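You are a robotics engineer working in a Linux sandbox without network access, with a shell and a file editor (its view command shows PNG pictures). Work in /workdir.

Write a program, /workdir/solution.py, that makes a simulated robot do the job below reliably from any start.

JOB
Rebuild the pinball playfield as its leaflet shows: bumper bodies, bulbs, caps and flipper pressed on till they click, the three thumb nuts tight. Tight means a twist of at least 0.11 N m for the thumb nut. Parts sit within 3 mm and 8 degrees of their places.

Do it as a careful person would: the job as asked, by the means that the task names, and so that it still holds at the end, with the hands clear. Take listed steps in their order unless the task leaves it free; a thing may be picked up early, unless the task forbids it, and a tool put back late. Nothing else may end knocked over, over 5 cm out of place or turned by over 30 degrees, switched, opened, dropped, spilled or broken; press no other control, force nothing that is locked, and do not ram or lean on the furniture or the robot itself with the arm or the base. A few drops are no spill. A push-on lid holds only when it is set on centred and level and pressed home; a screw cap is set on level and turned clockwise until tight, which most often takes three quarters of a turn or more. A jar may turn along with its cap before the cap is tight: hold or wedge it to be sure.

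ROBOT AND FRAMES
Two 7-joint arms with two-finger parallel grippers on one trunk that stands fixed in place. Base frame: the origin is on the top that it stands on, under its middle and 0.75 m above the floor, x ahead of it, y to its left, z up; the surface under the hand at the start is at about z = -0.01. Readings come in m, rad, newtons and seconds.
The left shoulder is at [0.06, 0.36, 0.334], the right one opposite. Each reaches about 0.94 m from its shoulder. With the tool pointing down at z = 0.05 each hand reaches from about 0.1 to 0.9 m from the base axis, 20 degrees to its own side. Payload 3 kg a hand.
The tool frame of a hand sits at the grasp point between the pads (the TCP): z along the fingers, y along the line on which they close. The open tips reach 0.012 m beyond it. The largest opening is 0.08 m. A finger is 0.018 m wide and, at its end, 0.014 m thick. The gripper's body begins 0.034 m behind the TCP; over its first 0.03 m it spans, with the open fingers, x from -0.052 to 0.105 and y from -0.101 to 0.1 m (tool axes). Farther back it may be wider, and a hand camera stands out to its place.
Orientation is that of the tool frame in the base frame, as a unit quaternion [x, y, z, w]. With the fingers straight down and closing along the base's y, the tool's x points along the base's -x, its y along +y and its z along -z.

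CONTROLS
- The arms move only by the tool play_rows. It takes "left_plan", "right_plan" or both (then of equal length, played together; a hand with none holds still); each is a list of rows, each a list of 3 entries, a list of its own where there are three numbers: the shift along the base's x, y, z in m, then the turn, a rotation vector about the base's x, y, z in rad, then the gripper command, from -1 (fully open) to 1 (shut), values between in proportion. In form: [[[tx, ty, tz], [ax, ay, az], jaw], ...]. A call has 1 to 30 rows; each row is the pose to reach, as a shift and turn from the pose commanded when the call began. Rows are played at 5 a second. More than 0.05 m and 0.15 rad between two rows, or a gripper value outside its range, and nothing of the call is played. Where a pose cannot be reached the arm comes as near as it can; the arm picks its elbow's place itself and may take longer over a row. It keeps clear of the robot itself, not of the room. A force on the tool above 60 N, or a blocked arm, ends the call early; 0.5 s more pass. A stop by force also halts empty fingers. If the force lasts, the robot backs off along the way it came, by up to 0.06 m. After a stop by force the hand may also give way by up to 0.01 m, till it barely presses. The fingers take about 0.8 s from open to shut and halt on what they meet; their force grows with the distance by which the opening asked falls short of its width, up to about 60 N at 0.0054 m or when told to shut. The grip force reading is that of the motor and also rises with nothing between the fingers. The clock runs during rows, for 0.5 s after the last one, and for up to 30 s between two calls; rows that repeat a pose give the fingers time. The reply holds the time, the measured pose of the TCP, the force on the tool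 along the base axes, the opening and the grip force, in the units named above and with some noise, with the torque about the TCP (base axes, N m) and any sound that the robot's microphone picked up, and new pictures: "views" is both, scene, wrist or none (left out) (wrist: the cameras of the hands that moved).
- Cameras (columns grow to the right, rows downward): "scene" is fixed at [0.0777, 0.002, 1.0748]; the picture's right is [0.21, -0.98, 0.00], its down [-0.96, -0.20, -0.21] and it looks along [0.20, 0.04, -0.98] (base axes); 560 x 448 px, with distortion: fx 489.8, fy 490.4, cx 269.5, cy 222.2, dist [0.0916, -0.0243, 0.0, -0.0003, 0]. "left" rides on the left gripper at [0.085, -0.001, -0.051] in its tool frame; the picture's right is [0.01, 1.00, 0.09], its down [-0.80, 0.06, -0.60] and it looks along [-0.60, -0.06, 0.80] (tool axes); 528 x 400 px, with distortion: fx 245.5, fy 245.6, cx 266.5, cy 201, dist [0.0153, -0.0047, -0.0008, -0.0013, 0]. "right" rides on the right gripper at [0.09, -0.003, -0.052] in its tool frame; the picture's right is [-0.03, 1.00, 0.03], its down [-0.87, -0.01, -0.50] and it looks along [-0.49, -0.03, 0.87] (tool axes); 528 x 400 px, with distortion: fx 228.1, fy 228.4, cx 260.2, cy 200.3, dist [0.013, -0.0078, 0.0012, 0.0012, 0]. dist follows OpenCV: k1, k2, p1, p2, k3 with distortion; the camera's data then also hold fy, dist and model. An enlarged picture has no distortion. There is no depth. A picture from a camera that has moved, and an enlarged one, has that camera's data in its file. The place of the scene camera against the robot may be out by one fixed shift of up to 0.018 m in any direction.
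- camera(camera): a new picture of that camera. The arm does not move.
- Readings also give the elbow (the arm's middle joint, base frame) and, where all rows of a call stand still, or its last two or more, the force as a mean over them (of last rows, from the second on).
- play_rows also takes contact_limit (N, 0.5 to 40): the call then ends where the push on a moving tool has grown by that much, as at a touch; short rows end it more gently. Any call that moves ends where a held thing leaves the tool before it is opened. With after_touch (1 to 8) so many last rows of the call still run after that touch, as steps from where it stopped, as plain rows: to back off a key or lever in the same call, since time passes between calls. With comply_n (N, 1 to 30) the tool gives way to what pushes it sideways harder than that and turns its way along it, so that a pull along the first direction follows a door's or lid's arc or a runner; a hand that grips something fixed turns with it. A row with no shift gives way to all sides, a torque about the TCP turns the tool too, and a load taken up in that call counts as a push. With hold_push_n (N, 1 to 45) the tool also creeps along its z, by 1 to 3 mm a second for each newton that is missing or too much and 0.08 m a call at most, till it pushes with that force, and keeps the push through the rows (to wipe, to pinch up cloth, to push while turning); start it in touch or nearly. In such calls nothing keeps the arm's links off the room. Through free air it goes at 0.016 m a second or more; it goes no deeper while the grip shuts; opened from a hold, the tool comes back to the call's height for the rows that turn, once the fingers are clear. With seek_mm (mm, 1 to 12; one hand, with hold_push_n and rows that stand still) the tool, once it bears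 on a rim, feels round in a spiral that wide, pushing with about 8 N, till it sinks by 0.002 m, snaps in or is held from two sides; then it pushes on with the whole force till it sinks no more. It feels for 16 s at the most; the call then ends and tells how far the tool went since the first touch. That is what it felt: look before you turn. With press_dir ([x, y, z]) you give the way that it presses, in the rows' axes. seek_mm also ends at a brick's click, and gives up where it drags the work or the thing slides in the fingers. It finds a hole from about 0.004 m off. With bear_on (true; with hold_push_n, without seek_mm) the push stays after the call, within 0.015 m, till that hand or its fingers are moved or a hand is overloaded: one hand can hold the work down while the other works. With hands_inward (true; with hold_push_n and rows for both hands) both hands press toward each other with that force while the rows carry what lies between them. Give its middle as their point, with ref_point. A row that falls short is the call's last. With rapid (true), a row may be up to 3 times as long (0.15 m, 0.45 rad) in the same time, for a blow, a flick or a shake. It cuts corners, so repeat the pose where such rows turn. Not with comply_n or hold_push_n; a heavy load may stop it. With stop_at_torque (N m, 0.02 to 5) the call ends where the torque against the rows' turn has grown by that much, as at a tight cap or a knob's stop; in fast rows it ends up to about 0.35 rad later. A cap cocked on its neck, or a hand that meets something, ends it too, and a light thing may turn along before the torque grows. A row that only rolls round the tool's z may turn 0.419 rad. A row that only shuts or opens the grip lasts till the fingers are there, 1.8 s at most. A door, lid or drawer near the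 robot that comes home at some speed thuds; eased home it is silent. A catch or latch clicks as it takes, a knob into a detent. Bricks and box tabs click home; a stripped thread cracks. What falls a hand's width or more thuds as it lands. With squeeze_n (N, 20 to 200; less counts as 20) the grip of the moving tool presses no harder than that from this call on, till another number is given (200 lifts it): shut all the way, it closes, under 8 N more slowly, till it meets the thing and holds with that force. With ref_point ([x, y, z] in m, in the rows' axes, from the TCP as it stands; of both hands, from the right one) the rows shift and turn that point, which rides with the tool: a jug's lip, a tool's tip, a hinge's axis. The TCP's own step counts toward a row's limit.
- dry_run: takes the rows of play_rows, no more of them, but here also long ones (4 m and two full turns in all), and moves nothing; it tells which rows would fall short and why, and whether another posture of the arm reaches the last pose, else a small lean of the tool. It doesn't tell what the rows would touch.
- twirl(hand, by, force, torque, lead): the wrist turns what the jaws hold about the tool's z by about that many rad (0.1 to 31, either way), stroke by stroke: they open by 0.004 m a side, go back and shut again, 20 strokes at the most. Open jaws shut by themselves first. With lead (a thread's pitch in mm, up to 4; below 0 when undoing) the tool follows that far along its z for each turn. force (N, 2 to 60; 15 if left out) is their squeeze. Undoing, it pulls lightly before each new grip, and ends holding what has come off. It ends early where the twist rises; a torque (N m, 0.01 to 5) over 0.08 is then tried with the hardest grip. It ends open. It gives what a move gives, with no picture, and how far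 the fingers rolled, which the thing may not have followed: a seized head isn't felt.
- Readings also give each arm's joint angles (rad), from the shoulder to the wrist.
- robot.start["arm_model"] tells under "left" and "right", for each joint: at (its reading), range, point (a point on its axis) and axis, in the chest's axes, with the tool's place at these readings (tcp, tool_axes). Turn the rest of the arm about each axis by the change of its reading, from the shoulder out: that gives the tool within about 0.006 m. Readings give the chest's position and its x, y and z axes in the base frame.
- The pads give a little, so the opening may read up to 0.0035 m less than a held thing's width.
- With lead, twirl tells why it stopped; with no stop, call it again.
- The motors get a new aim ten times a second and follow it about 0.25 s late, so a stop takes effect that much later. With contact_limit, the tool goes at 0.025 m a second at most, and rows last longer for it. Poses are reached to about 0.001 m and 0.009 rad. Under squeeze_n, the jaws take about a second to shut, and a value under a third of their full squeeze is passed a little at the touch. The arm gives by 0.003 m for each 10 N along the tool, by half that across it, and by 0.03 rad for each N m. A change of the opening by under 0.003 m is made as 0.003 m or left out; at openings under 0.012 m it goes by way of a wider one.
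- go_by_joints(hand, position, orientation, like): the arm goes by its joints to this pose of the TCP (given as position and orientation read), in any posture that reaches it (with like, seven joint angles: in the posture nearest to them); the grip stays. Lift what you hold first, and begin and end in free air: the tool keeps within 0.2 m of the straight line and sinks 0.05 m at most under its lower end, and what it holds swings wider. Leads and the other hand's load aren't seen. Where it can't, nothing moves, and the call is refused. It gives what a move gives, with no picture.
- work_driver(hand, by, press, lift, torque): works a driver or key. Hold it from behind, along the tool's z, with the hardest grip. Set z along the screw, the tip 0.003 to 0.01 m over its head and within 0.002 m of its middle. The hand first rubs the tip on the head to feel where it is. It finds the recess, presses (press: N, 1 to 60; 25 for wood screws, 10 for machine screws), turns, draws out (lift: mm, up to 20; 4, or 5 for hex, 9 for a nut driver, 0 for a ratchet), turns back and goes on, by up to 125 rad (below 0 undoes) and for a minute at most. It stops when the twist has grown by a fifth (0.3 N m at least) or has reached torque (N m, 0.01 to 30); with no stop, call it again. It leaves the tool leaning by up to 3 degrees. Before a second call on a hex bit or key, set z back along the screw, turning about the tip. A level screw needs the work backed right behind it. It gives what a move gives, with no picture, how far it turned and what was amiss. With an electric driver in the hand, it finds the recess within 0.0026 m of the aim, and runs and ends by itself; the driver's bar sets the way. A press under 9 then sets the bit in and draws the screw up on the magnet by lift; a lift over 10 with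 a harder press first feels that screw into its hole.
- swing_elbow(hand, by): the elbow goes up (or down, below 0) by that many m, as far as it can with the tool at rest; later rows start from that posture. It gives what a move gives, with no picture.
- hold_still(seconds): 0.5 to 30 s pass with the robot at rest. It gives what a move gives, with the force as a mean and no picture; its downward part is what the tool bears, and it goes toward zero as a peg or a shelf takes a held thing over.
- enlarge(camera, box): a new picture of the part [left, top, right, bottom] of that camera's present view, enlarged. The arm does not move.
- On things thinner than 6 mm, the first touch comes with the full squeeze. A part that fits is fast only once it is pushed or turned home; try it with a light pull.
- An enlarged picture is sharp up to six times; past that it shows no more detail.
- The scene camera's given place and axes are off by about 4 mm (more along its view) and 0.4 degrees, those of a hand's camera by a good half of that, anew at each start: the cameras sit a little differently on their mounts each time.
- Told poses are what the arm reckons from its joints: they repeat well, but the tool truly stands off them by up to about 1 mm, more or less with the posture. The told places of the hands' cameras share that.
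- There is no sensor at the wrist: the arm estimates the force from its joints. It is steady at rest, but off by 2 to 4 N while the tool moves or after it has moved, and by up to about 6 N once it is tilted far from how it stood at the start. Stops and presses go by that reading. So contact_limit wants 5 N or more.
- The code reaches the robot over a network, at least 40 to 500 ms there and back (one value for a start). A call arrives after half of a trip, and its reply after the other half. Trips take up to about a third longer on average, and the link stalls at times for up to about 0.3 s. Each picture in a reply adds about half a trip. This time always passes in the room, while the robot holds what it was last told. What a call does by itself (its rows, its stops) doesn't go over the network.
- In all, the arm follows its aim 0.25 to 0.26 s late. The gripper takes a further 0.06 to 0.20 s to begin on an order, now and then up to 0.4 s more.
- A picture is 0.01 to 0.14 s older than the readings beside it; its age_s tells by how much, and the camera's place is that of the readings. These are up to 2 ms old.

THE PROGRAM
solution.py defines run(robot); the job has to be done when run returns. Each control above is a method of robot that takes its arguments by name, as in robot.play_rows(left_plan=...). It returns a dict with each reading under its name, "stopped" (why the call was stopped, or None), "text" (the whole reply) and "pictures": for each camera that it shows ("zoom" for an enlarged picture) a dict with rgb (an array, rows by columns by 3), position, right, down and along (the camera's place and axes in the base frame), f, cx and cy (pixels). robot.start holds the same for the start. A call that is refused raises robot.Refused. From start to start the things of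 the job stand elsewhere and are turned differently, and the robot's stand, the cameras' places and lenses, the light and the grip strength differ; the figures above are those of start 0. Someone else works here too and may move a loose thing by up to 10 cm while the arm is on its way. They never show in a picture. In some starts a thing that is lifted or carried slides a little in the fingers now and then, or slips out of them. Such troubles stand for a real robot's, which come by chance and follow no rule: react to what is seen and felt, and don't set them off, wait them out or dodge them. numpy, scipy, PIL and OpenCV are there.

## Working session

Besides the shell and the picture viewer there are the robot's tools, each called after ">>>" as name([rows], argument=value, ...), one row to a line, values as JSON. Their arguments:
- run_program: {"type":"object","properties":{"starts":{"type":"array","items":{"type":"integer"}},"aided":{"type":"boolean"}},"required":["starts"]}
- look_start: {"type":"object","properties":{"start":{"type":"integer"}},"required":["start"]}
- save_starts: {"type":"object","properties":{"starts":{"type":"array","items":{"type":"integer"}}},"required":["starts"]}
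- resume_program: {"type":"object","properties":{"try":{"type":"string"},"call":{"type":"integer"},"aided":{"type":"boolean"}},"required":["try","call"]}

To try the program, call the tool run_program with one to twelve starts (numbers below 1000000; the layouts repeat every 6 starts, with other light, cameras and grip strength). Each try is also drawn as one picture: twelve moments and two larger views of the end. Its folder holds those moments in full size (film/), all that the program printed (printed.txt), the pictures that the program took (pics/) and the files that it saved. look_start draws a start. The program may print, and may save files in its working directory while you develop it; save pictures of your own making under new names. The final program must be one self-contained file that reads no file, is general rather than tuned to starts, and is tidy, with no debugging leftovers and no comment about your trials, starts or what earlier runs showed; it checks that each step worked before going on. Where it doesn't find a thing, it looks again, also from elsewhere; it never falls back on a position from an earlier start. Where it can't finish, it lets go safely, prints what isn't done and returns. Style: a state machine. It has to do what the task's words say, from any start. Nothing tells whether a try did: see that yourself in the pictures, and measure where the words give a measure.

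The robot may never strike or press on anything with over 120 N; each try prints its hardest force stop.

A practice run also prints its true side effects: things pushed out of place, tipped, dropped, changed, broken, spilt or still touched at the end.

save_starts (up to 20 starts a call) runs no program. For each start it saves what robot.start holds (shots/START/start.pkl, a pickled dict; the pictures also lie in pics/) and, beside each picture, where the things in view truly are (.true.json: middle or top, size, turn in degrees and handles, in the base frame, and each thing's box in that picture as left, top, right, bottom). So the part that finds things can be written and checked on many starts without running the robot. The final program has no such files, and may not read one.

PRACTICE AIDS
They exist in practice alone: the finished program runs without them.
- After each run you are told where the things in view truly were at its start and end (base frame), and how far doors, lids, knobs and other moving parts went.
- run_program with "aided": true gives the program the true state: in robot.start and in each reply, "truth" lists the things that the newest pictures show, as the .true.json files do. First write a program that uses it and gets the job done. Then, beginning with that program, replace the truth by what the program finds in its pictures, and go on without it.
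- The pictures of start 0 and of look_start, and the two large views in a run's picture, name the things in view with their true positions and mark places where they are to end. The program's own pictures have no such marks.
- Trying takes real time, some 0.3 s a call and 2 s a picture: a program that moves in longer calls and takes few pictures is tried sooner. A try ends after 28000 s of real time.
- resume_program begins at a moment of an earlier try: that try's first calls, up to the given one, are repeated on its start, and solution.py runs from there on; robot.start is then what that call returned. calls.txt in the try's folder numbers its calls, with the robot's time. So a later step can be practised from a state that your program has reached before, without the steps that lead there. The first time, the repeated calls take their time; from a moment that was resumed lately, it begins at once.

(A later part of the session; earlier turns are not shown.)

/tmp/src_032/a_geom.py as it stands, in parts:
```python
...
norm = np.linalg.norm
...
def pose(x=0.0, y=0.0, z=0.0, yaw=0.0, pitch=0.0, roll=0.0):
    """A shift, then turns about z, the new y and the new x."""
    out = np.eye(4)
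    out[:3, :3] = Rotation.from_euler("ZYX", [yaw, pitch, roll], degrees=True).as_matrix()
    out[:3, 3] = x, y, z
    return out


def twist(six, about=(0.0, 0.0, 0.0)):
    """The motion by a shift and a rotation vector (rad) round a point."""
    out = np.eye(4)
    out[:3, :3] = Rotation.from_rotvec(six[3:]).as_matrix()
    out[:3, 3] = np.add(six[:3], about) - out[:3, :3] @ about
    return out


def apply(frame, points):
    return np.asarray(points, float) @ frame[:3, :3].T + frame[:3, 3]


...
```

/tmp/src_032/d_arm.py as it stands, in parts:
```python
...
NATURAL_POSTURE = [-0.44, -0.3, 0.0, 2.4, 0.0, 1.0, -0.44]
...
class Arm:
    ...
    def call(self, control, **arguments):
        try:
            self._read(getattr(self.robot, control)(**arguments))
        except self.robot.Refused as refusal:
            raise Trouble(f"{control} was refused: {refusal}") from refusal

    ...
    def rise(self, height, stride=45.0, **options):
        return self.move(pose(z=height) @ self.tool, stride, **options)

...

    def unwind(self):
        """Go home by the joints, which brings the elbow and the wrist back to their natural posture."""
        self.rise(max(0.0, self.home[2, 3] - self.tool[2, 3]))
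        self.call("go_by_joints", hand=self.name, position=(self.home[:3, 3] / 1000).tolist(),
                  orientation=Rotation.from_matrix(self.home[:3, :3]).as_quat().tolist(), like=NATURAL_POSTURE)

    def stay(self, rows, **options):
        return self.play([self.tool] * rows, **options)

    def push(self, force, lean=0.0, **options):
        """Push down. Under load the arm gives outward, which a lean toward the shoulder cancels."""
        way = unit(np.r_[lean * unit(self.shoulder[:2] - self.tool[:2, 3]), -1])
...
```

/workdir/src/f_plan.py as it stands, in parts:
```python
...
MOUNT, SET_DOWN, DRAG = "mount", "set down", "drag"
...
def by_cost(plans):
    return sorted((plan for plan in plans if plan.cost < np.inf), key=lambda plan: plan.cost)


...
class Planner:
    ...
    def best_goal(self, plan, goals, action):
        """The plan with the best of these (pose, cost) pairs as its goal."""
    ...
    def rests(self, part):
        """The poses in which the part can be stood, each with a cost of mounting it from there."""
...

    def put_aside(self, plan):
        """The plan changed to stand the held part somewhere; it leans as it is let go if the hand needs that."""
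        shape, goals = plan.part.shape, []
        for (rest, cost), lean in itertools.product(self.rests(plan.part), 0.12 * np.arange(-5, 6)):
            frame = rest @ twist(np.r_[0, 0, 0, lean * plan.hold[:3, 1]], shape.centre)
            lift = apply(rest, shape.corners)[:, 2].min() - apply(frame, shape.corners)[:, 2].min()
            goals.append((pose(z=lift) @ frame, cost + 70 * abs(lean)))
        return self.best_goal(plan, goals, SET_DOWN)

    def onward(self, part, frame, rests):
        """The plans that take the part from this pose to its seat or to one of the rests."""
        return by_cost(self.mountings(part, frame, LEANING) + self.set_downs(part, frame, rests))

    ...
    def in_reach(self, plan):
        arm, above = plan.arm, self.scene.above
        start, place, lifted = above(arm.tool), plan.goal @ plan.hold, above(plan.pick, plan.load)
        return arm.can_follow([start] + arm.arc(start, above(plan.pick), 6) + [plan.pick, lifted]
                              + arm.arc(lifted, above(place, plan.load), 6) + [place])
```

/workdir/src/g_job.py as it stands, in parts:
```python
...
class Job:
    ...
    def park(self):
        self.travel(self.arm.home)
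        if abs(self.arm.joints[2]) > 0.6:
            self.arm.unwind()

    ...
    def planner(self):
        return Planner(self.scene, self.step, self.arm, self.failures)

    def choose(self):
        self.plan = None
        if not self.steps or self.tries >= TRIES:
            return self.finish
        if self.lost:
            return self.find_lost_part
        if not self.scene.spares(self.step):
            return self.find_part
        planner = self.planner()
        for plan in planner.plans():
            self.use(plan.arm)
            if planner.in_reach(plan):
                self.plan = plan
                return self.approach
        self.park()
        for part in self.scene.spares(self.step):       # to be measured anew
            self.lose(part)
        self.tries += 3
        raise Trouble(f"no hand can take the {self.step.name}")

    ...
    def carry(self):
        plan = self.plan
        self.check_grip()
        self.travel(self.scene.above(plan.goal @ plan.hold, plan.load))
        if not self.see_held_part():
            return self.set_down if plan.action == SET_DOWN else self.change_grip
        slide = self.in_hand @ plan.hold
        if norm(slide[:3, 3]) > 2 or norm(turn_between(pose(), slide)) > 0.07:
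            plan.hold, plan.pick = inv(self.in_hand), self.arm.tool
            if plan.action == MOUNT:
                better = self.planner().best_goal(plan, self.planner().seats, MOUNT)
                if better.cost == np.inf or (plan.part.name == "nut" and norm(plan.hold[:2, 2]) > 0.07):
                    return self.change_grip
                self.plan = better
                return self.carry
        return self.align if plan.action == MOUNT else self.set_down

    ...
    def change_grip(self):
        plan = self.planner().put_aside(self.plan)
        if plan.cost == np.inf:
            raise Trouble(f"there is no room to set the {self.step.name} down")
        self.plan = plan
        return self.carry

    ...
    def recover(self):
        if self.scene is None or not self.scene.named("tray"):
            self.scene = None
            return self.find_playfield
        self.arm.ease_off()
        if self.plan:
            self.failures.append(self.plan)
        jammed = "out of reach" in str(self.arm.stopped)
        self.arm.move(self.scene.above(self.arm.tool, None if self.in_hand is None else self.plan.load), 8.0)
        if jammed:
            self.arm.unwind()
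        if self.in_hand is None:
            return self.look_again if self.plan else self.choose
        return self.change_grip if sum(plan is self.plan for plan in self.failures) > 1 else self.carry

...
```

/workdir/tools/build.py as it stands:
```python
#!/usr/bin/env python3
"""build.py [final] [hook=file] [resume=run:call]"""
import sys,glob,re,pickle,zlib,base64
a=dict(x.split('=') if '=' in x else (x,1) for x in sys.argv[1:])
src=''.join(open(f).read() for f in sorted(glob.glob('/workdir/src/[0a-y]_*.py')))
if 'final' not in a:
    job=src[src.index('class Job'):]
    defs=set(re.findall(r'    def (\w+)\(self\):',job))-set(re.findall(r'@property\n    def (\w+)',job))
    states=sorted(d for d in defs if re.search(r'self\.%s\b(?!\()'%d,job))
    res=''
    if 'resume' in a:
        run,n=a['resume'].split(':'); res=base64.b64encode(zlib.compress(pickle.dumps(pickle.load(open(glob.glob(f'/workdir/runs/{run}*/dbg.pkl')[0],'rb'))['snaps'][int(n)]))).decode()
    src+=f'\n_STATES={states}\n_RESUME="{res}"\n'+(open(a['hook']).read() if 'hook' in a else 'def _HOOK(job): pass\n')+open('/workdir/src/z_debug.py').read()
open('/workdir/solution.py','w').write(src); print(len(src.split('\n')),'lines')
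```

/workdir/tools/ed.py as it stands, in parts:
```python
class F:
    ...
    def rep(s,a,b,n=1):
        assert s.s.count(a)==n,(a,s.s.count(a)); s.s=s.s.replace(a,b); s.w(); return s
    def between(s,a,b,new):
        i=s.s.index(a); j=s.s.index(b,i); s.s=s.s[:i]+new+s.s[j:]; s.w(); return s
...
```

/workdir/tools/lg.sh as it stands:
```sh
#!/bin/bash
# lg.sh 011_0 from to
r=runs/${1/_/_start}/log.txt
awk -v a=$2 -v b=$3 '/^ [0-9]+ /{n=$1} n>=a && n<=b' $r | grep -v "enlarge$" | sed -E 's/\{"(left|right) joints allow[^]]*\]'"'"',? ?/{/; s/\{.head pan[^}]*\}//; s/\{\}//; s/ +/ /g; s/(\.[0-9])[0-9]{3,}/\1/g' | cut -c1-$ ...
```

```bash
cd /workdir/tools && cat > e_.py <<'EOF'
from ed import F
f=F('f_plan.py')
f.between('    def put_aside(self, plan):','    def onward(','''    def put_aside(self, plan):
        """The plans that stand the held part somewhere; it leans as it is let go if the hand needs that."""
        shape, plan, plans = plan.part.shape, replace(plan, pick=plan.arm.tool), []
        for (rest, cost), lean in itertools.product(self.rests(plan.part), 0.12 * np.arange(-5, 6)):
            frame = rest @ twist(np.r_[0, 0, 0, lean * plan.hold[:3, 1]], shape.centre)
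            lift = apply(rest, shape.corners)[:, 2].min() - apply(frame, shape.corners)[:, 2].min()
            cost += 70 * abs(lean) + 4 * sum(norm((rest - failed.goal)[:2, 3]) < 10 for failed in self.failures)
            plans.append(self.best_goal(plan, [(pose(z=lift) @ frame, cost)], SET_DOWN))
        return by_cost(plans)[:80]

''')
f=F('g_job.py')
f.rep('''                better = self.planner().best_goal(plan, self.planner().seats, MOUNT)
                if better.cost == np.inf or (plan.part.name == "nut" and norm(plan.hold[:2, 2]) > 0.07):
                    return self.change_grip
''','''                planner = self.planner()
                better = planner.best_goal(plan, planner.seats, MOUNT)
                crooked = plan.part.name == "nut" and norm(plan.hold[:2, 2]) > 0.07
                if crooked or better.cost == np.inf or not planner.in_reach(better):
                    return self.change_grip
''')
f.rep('''        plan = self.planner().put_aside(self.plan)
        if plan.cost == np.inf:
''','''        planner = self.planner()
        plan = next(filter(planner.in_reach, planner.put_aside(self.plan)), None)
        if plan is None:
''')
f.rep('''        if jammed:
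            self.arm.unwind()
''','''        if jammed and not self.arm.unwind():
            self.park()
''')
f=F('d_arm.py')
f.between('    def unwind(self):','    def stay(','''    def unwind(self):
        """Go home by the joints, back to the arm's natural posture; tells whether there was a way."""
        self.rise(max(0.0, self.home[2, 3] - self.tool[2, 3]))
        try:
            self.call("go_by_joints", hand=self.name, position=(self.home[:3, 3] / 1000).tolist(),
                      orientation=Rotation.from_matrix(self.home[:3, :3]).as_quat().tolist(), like=NATURAL_POSTURE)
        except Trouble:
            return False
        return True

''')
EOF
python3 e_.py && cd .. && python3 tools/build.py resume=032_start62:123
```

```text
2003 lines
```

>>> resume_program(try="runs/032_start62", call=123, aided=true)

```text
start 62: the program ran to its end; ended at 1566 s after 604 calls; force stops 0; side effects: none; picture: runs/033_start62/film.png
truly, at the start (base frame, m): bumper skirt middle [0.267, 0.253, 0.006], turned -59.0 degrees; bumper ring middle [0.534, -0.113, 0.034], turned -79.0 degrees; bumper skirt middle [0.187, 0.358, 0.006], turned -146.0 degrees; bumper ring middle [0.551, -0.206, 0.034], turned -79.0 degrees; green post middle [0.152, 0.215, 0.012], turned 69.0 degrees; green post middle [0.184, 0.076, 0.012], turned 74.0 degrees; green post middle [0.141, 0.116, 0.012], turned 96.0 degrees; slingshot shield middle [0.37, -0.163, 0.011], turned -76.0 degrees; purple target middle [0.474, -0.22, 0.028], turned -79.0 degrees; red bumper body middle [0.355, 0.27, 0.019], turned 117.0 degrees; white bulb middle [0.452, -0.102, 0.022], turned 101.0 degrees; red bumper cap middle [0.444, 0.298, 0.01], turned 95.0 degrees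; blue bumper body middle [0.338, 0.378, 0.019], turned 91.0 degrees; white bulb middle [0.461, -0.148, 0.022], turned 101.0 degrees; blue bumper cap middle [0.442, 0.428, 0.01], turned 77.0 degrees; thumb nut middle [0.233, -0.085, 0.005], turned 126.0 degrees
truly, at the end (base frame, m): bumper skirt middle [0.383, 0.15, 0.047], turned -79.0 degrees; bumper ring middle [0.384, 0.15, 0.044], turned -79.0 degrees; bumper skirt middle [0.411, 0.057, 0.047], turned 101.0 degrees; bumper ring middle [0.41, 0.057, 0.044], turned -79.0 degrees; green post middle [0.294, -0.021, 0.054], turned 53.0 degrees; green post middle [0.322, -0.056, 0.054], turned 63.0 degrees; slingshot shield middle [0.341, -0.032, 0.069], turned -80.0 degrees; purple target middle [0.445, -0.02, 0.051], turned -78.0 degrees; red bumper body middle [0.383, 0.15, 0.075], turned 102.0 degrees; red bumper cap middle [0.383, 0.15, 0.101], turned 62.0 degrees; blue bumper cap middle [0.411, 0.057, 0.101], turned 31.0 degrees; thumb nut middle [0.294, -0.021, 0.078], turned 90.0 degrees; thumb nut middle [0.387, -0.043, 0.078], turned 70.0 degrees; thumb nut middle [0.322, -0.056, 0.078], turned 116.0 degrees; white flipper middle [0.293, 0.045, 0.053], turned -80.0 degrees; cream wheel middle [0.479, -0.535, 0.017], turned -67.0 degrees
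calls 604 t 1566.1 cpu 49
```

```bash
cd /workdir && tools/lg.sh 033_62 1 50 150 | grep -v "fit#" | head -70; python3 tools/st.py 033
```

```text
 1 t205.9 hold_ r {'seconds': 0.5} P [383.3, 149.5, 82.7] F [2.3, -1.8, -4.4] w 46.6 
== choose yellow skirt at (17, 52) (after call 1)
 2 dry every row is in reach
 plan 14.6 right MOUNT [189.84 356.65 17.67 169.27 -33. 0. ] [410.31 54.82 59.52 55.67 -33. 0. ] cpu 2.0
== approach yellow skirt at (17, 52) (after call 2)
 3 t214.6 play_ r (26, [-193.5, 207.1, 61.4]) P [189.1, 356.4, 143.5] F [1.5, -0.8, -2.1] w 43.7 
 5 t218.3 play_ r (10, [0.1, 0.4, -109.4]) P [189.9, 356.7, 34.6] F [0.1, 0.3, 0.4] w 43.7 
 7 t220.0 play_ r (1, [-0.7, 0.4, -7.5]) P [189.0, 357.1, 27.0] F [2.6, -0.4, 0.3] w 43.7 
== grip yellow skirt at (17, 52) (after call 7)
 8 t221.3 play_ r (2, [0.2, -0.0, -9.4]) {'contact_limit': 9} P [189.5, 357.4, 17.5] F [1.9, 0.9, -0.5] w 43.7 
 9 t223.3 play_ r (2, [0.0, 0.0, 0.0]) {'squeeze_n': 200} P [189.6, 357.3, 17.4] F [1.8, 0.8, -0.8] w 30.2 
 10 t225.1 play_ r (4, [0.0, 0.0, 18.0]) {'contact_limit': 40} P [189.0, 357.5, 35.2] F [0.7, -0.4, -2.0] w 30.2 
 11 t226.2 play_ r (1, [0.0, 0.0, 0.0]) P [189.0, 357.5, 35.0] F [0.7, -0.4, -2.0] w 30.2 
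== carry yellow skirt at (17, 52) (after call 11)
 12 t231.5 play_ r (21, [221.2, -303.0, 118.6]) P [410.4, 54.6, 154.7] F [-1.5, -0.2, -0.4] w 30.0 
 held True [ 2.79 -0.18 -0.89 0.11 10.05 -0.17]
== change_grip yellow skirt at (17, 52) (after call 13)
 14 dry right hand would fall short: row 16 (row 16: joint 6 at its end (1 is at the shoulder); short by 0.081 m and 0.0 rad; another posture of the a
 15 dry right hand would fall short: row 16 (row 16: joint 6 at its end (1 is at the shoulder); short by 0.082 m and 0.0 rad; another posture of the a
 16 dry right hand would fall short: row 16 (row 16: the arm would meet the robot's body; short by 0.046 m and 0.0 rad; no clear posture reaches the l
 17 dry right hand would fall short: row 16 (row 16: joint 6 at its end (1 is at the shoulder); short by 0.051 m and 0.0 rad; another posture of the a
 18 dry right hand would fall short: row 16 (row 16: the arm would meet the robot's body; short by 0.046 m and 0.0 rad; another posture of the arm rea
 19 dry right hand would fall short: row 16 (row 16: the arm would meet the robot's body; short by 0.068 m and 0.0 rad; another posture of the arm rea
 20 dry every row is in reach
== carry yellow skirt at (17, 52) (after call 20)
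 21 t238.4 play_ r (7, [-139.4, 67.9, 3.2]) P [271.4, 122.1, 157.5] F [0.7, 2.1, -1.7] w 30.0 
 held True [-0.86 0.65 -0.08 0.07 0.35 0.37]
== set_down yellow skirt at (17, 52) (after call 22)
 23 t241.8 play_ r (7, [-0.3, -0.5, -82.5]) P [270.8, 121.7, 74.6] F [-0.8, -2.3, -0.8] w 30.0 
== sink_in yellow skirt at (17, 52) (after call 23)
 24 t243.2 play_ r (3, [0.0, 0.0, -6.6]) {'contact_limit': 8} P [270.9, 122.2, 68.4] F [-1.6, -2.6, -0.4] w 30.0 
 25 t245.7 play_ r (8, [0.0, 0.0, -7.4]) {'contact_limit': 8} P [270.9, 122.5, 62.9] F [-2.3, -1.4, 1.0] w 30.0 
 26 t246.9 play_ r (8, [0.0, 0.0, 0.0]) {'hold_push_n': 12, 'press_dir': [-0.0, -0.0, -1.0]} P [270.9, 122.5, 62.9] F [-2.3, -1.4, 1.1] w 30.0 {'right
 off [-0.95 0.05 -0.05 -0. -0.01 0.1 ]
 27 t248.5 play_ r (2, [0.0, 0.0, 0.0]) P [270.9, 122.6, 62.2] F [-2.0, -1.2, -1.5] w 46.1 
 28 t250.0 play_ r (3, [0.0, 0.0, 25.0]) P [271.0, 122.3, 85.7] F [-1.9, -0.3, -3.8] w 46.1 
 CAME skirt False [0.48] 0.0
== choose yellow skirt at (17, 52) (after call 29)
== find_lost_part yellow skirt at (17, 52) (after call 29)
 30 dry every row is in reach
 31 t254.2 play_ r (11, [12.9, 18.4, 168.6]) P [283.8, 140.8, 254.8] F [0.7, -0.7, -3.6] w 79.9 
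 34 dry every row is in reach
 35 t257.7 play_ r (4, [8.0, 13.4, -40.8]) P [291.5, 153.8, 213.5] F [-0.8, -2.1, -2.3] w 79.9 
 37 dry every row is in reach
 38 t263.0 play_ r (15, [23.1, -47.5, -1.7]) P [315.1, 106.6, 211.7] F [0.3, 0.0, -3.4] w 79.9 
== choose yellow skirt at (17, 52) (after call 39)
 40 dry every row is in reach
 plan 4.5 right MOUNT [ 273.37 123.83 60.65 -169.54 0. 0. ] [ 411.54 56.62 60.65 -169.33 -0. 0. ] cpu 3.3
== approach yellow skirt at (17, 52) (after call 40)
 41 t271.4 play_ r (9, [-41.7, 17.2, -65.6]) P [273.0, 124.4, 146.0] F [-2.2, -1.0, -1.0] w 43.9 
 43 t274.2 play_ r (6, [0.1, -0.6, -69.9]) P [273.8, 123.2, 76.6] F [-2.0, -0.8, -3.2] w 43.9 
 45 t276.0 play_ r (1, [-0.7, 0.4, -7.4]) P [272.4, 123.4, 68.7] F [0.8, -1.4, -3.8] w 43.9 
== grip yellow skirt at (17, 52) (after call 45)
 46 t277.4 play_ r (2, [0.7, 0.2, -7.8]) {'contact_limit': 9} P [273.6, 123.8, 61.0] F [0.3, -1.2, -2.4] w 43.9 
 47 t279.0 play_ r (2, [0.0, 0.0, 0.0]) {'squeeze_n': 200} P [273.5, 123.8, 60.9] F [0.4, -1.2, -2.2] w 29.8 
 48 t280.8 play_ r (4, [0.0, 0.0, 18.0]) {'contact_limit': 40} P [273.1, 123.4, 78.8] F [0.2, -0.7, -3.4] w 29.8 
 49 t281.9 play_ r (1, [0.0, 0.0, 0.0]) P [273.2, 123.5, 78.8] F [0.3, -0.8, -3.4] w 29.8 
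== carry yellow skirt at (17, 52) (after call 49)
 50 t284.4 play_ r (8, [138.8, -66.8, 76.1]) P [412.2, 57.4, 154.8] F [0.6, 1.7, -2.2] w 29.8 
62 skirt 2 hand .89(2.8 -.2 -.9 .1 10.1 -.2) hand .81(-.9 .7 -.1 .1 .3 .4) sin(-.9 .1 -.1)
62 skirt 40 hand .85(-.1 .5 -.8 .1 -.4 -.2) sin(-.3 .4 0) seat .90(-.1 .4 .2 .1 0 -.1)
62 ring 67 hand .84(.5 .6 1.2 .1 0 4.4) hand .86(-.5 -.3 -.3 -.1 -.1 .4) sin(-.8 1.1 .9) seat .88(-.3 1.3 1.0 0 .1 -1.2)
62 ring 97 hand .86(.3 .5 0 0 .2 -.1) sin(-.8 .8 1.3) seat .90(-.5 1.4 .8 0 0 -1.7)
62 body 123 hand .82(-.6 0 -.1 0 -.1 0) snap sin(.2 0 .2) seat .89(.1 -.2 .3 0 -.1 .1)
62 body 161 hand .72(.1 .2 .3 .1 0 0) snap sin(-.2 -.1 .4) seat .85(.2 -.3 .3 0 0 .1)
62 bulb 199 hand .84(-.1 -.3 .4 -.4 .4 0) sin(-.4 .6 .9) snap45 seat .97(.3 -.6 .4 0 -.7 .9)
62 bulb 238 hand .83(-.1 -.4 -.2 -.2 .7 0) sin(-.8 .9 .3) snap45 seat 1.00(-.1 .1 -.2 0 0 .1)
62 cap 278 hand .97(-.2 .2 .2 -.1 .2 0) sin(-.1 .6 .8) snap28 seat .98(-.1 .4 -.3 0 .1 0)
62 cap 313 hand .97(.3 .1 .3 -.2 0 0) sin(-.1 .8 1.0) snap28 seat .98(-.1 0 -.1 0 .1 -.1)
62 target 349 hand .86(-.5 0 -.2 -.4 -1.8 .1) hand .84(.5 -.3 .2 .6 2.3 1.5) sin(.1 .3 0) seat .87(1.2 .2 -.4 .9 -1.4 -.2)
62 flipper 376 hand .86(.4 .2 .1 -.4 .5 -.6) sin(.3 .4 1.1) snap28 seat .85(.4 0 -.4 -.1 .2 .5)
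62 post 413 hand .80(0 .4 0 0 0 0) sin(-.7 .3 -.1) seat .93(-.3 -.2 -.1 0 .1 0)
62 post 440 hand .80(-.2 .2 -.1 .3 0 0) sin(-.7 .4 -.3) seat .88(-.7 .5 .1 0 0 .1)
62 post 468 hand .78(-.3 .1 -.1 .1 0 0) sin(-.4 .4 -.5) seat .71(-.3 .4 -.2 0 0 -.1)
62 shield 494 hand .93(-.3 -.7 -.3 .6 .1 .2) sin(.6 .8 0) seat .95(.6 .8 -.1 -.3 -.2 0)
62 nut 520 hand .85(.1 -.1 .1 .4 -.5 0) seat .92(-.3 .3 .3 0 .1 .2)
62 nut 548 hand .94(-.3 0 -.1 -.3 .1 0) seat .95(.2 .2 0 0 .4 -.3)
62 nut 576 hand .91(-.1 -.4 .3 -.2 -.2 0) seat .88(-.1 .1 -.1 0 -.5 -.3)
```

```bash
cd /workdir && python3 tools/build.py && rm -rf /tmp/src_034 && cp -r src /tmp/src_034
```

```text
2003 lines
```

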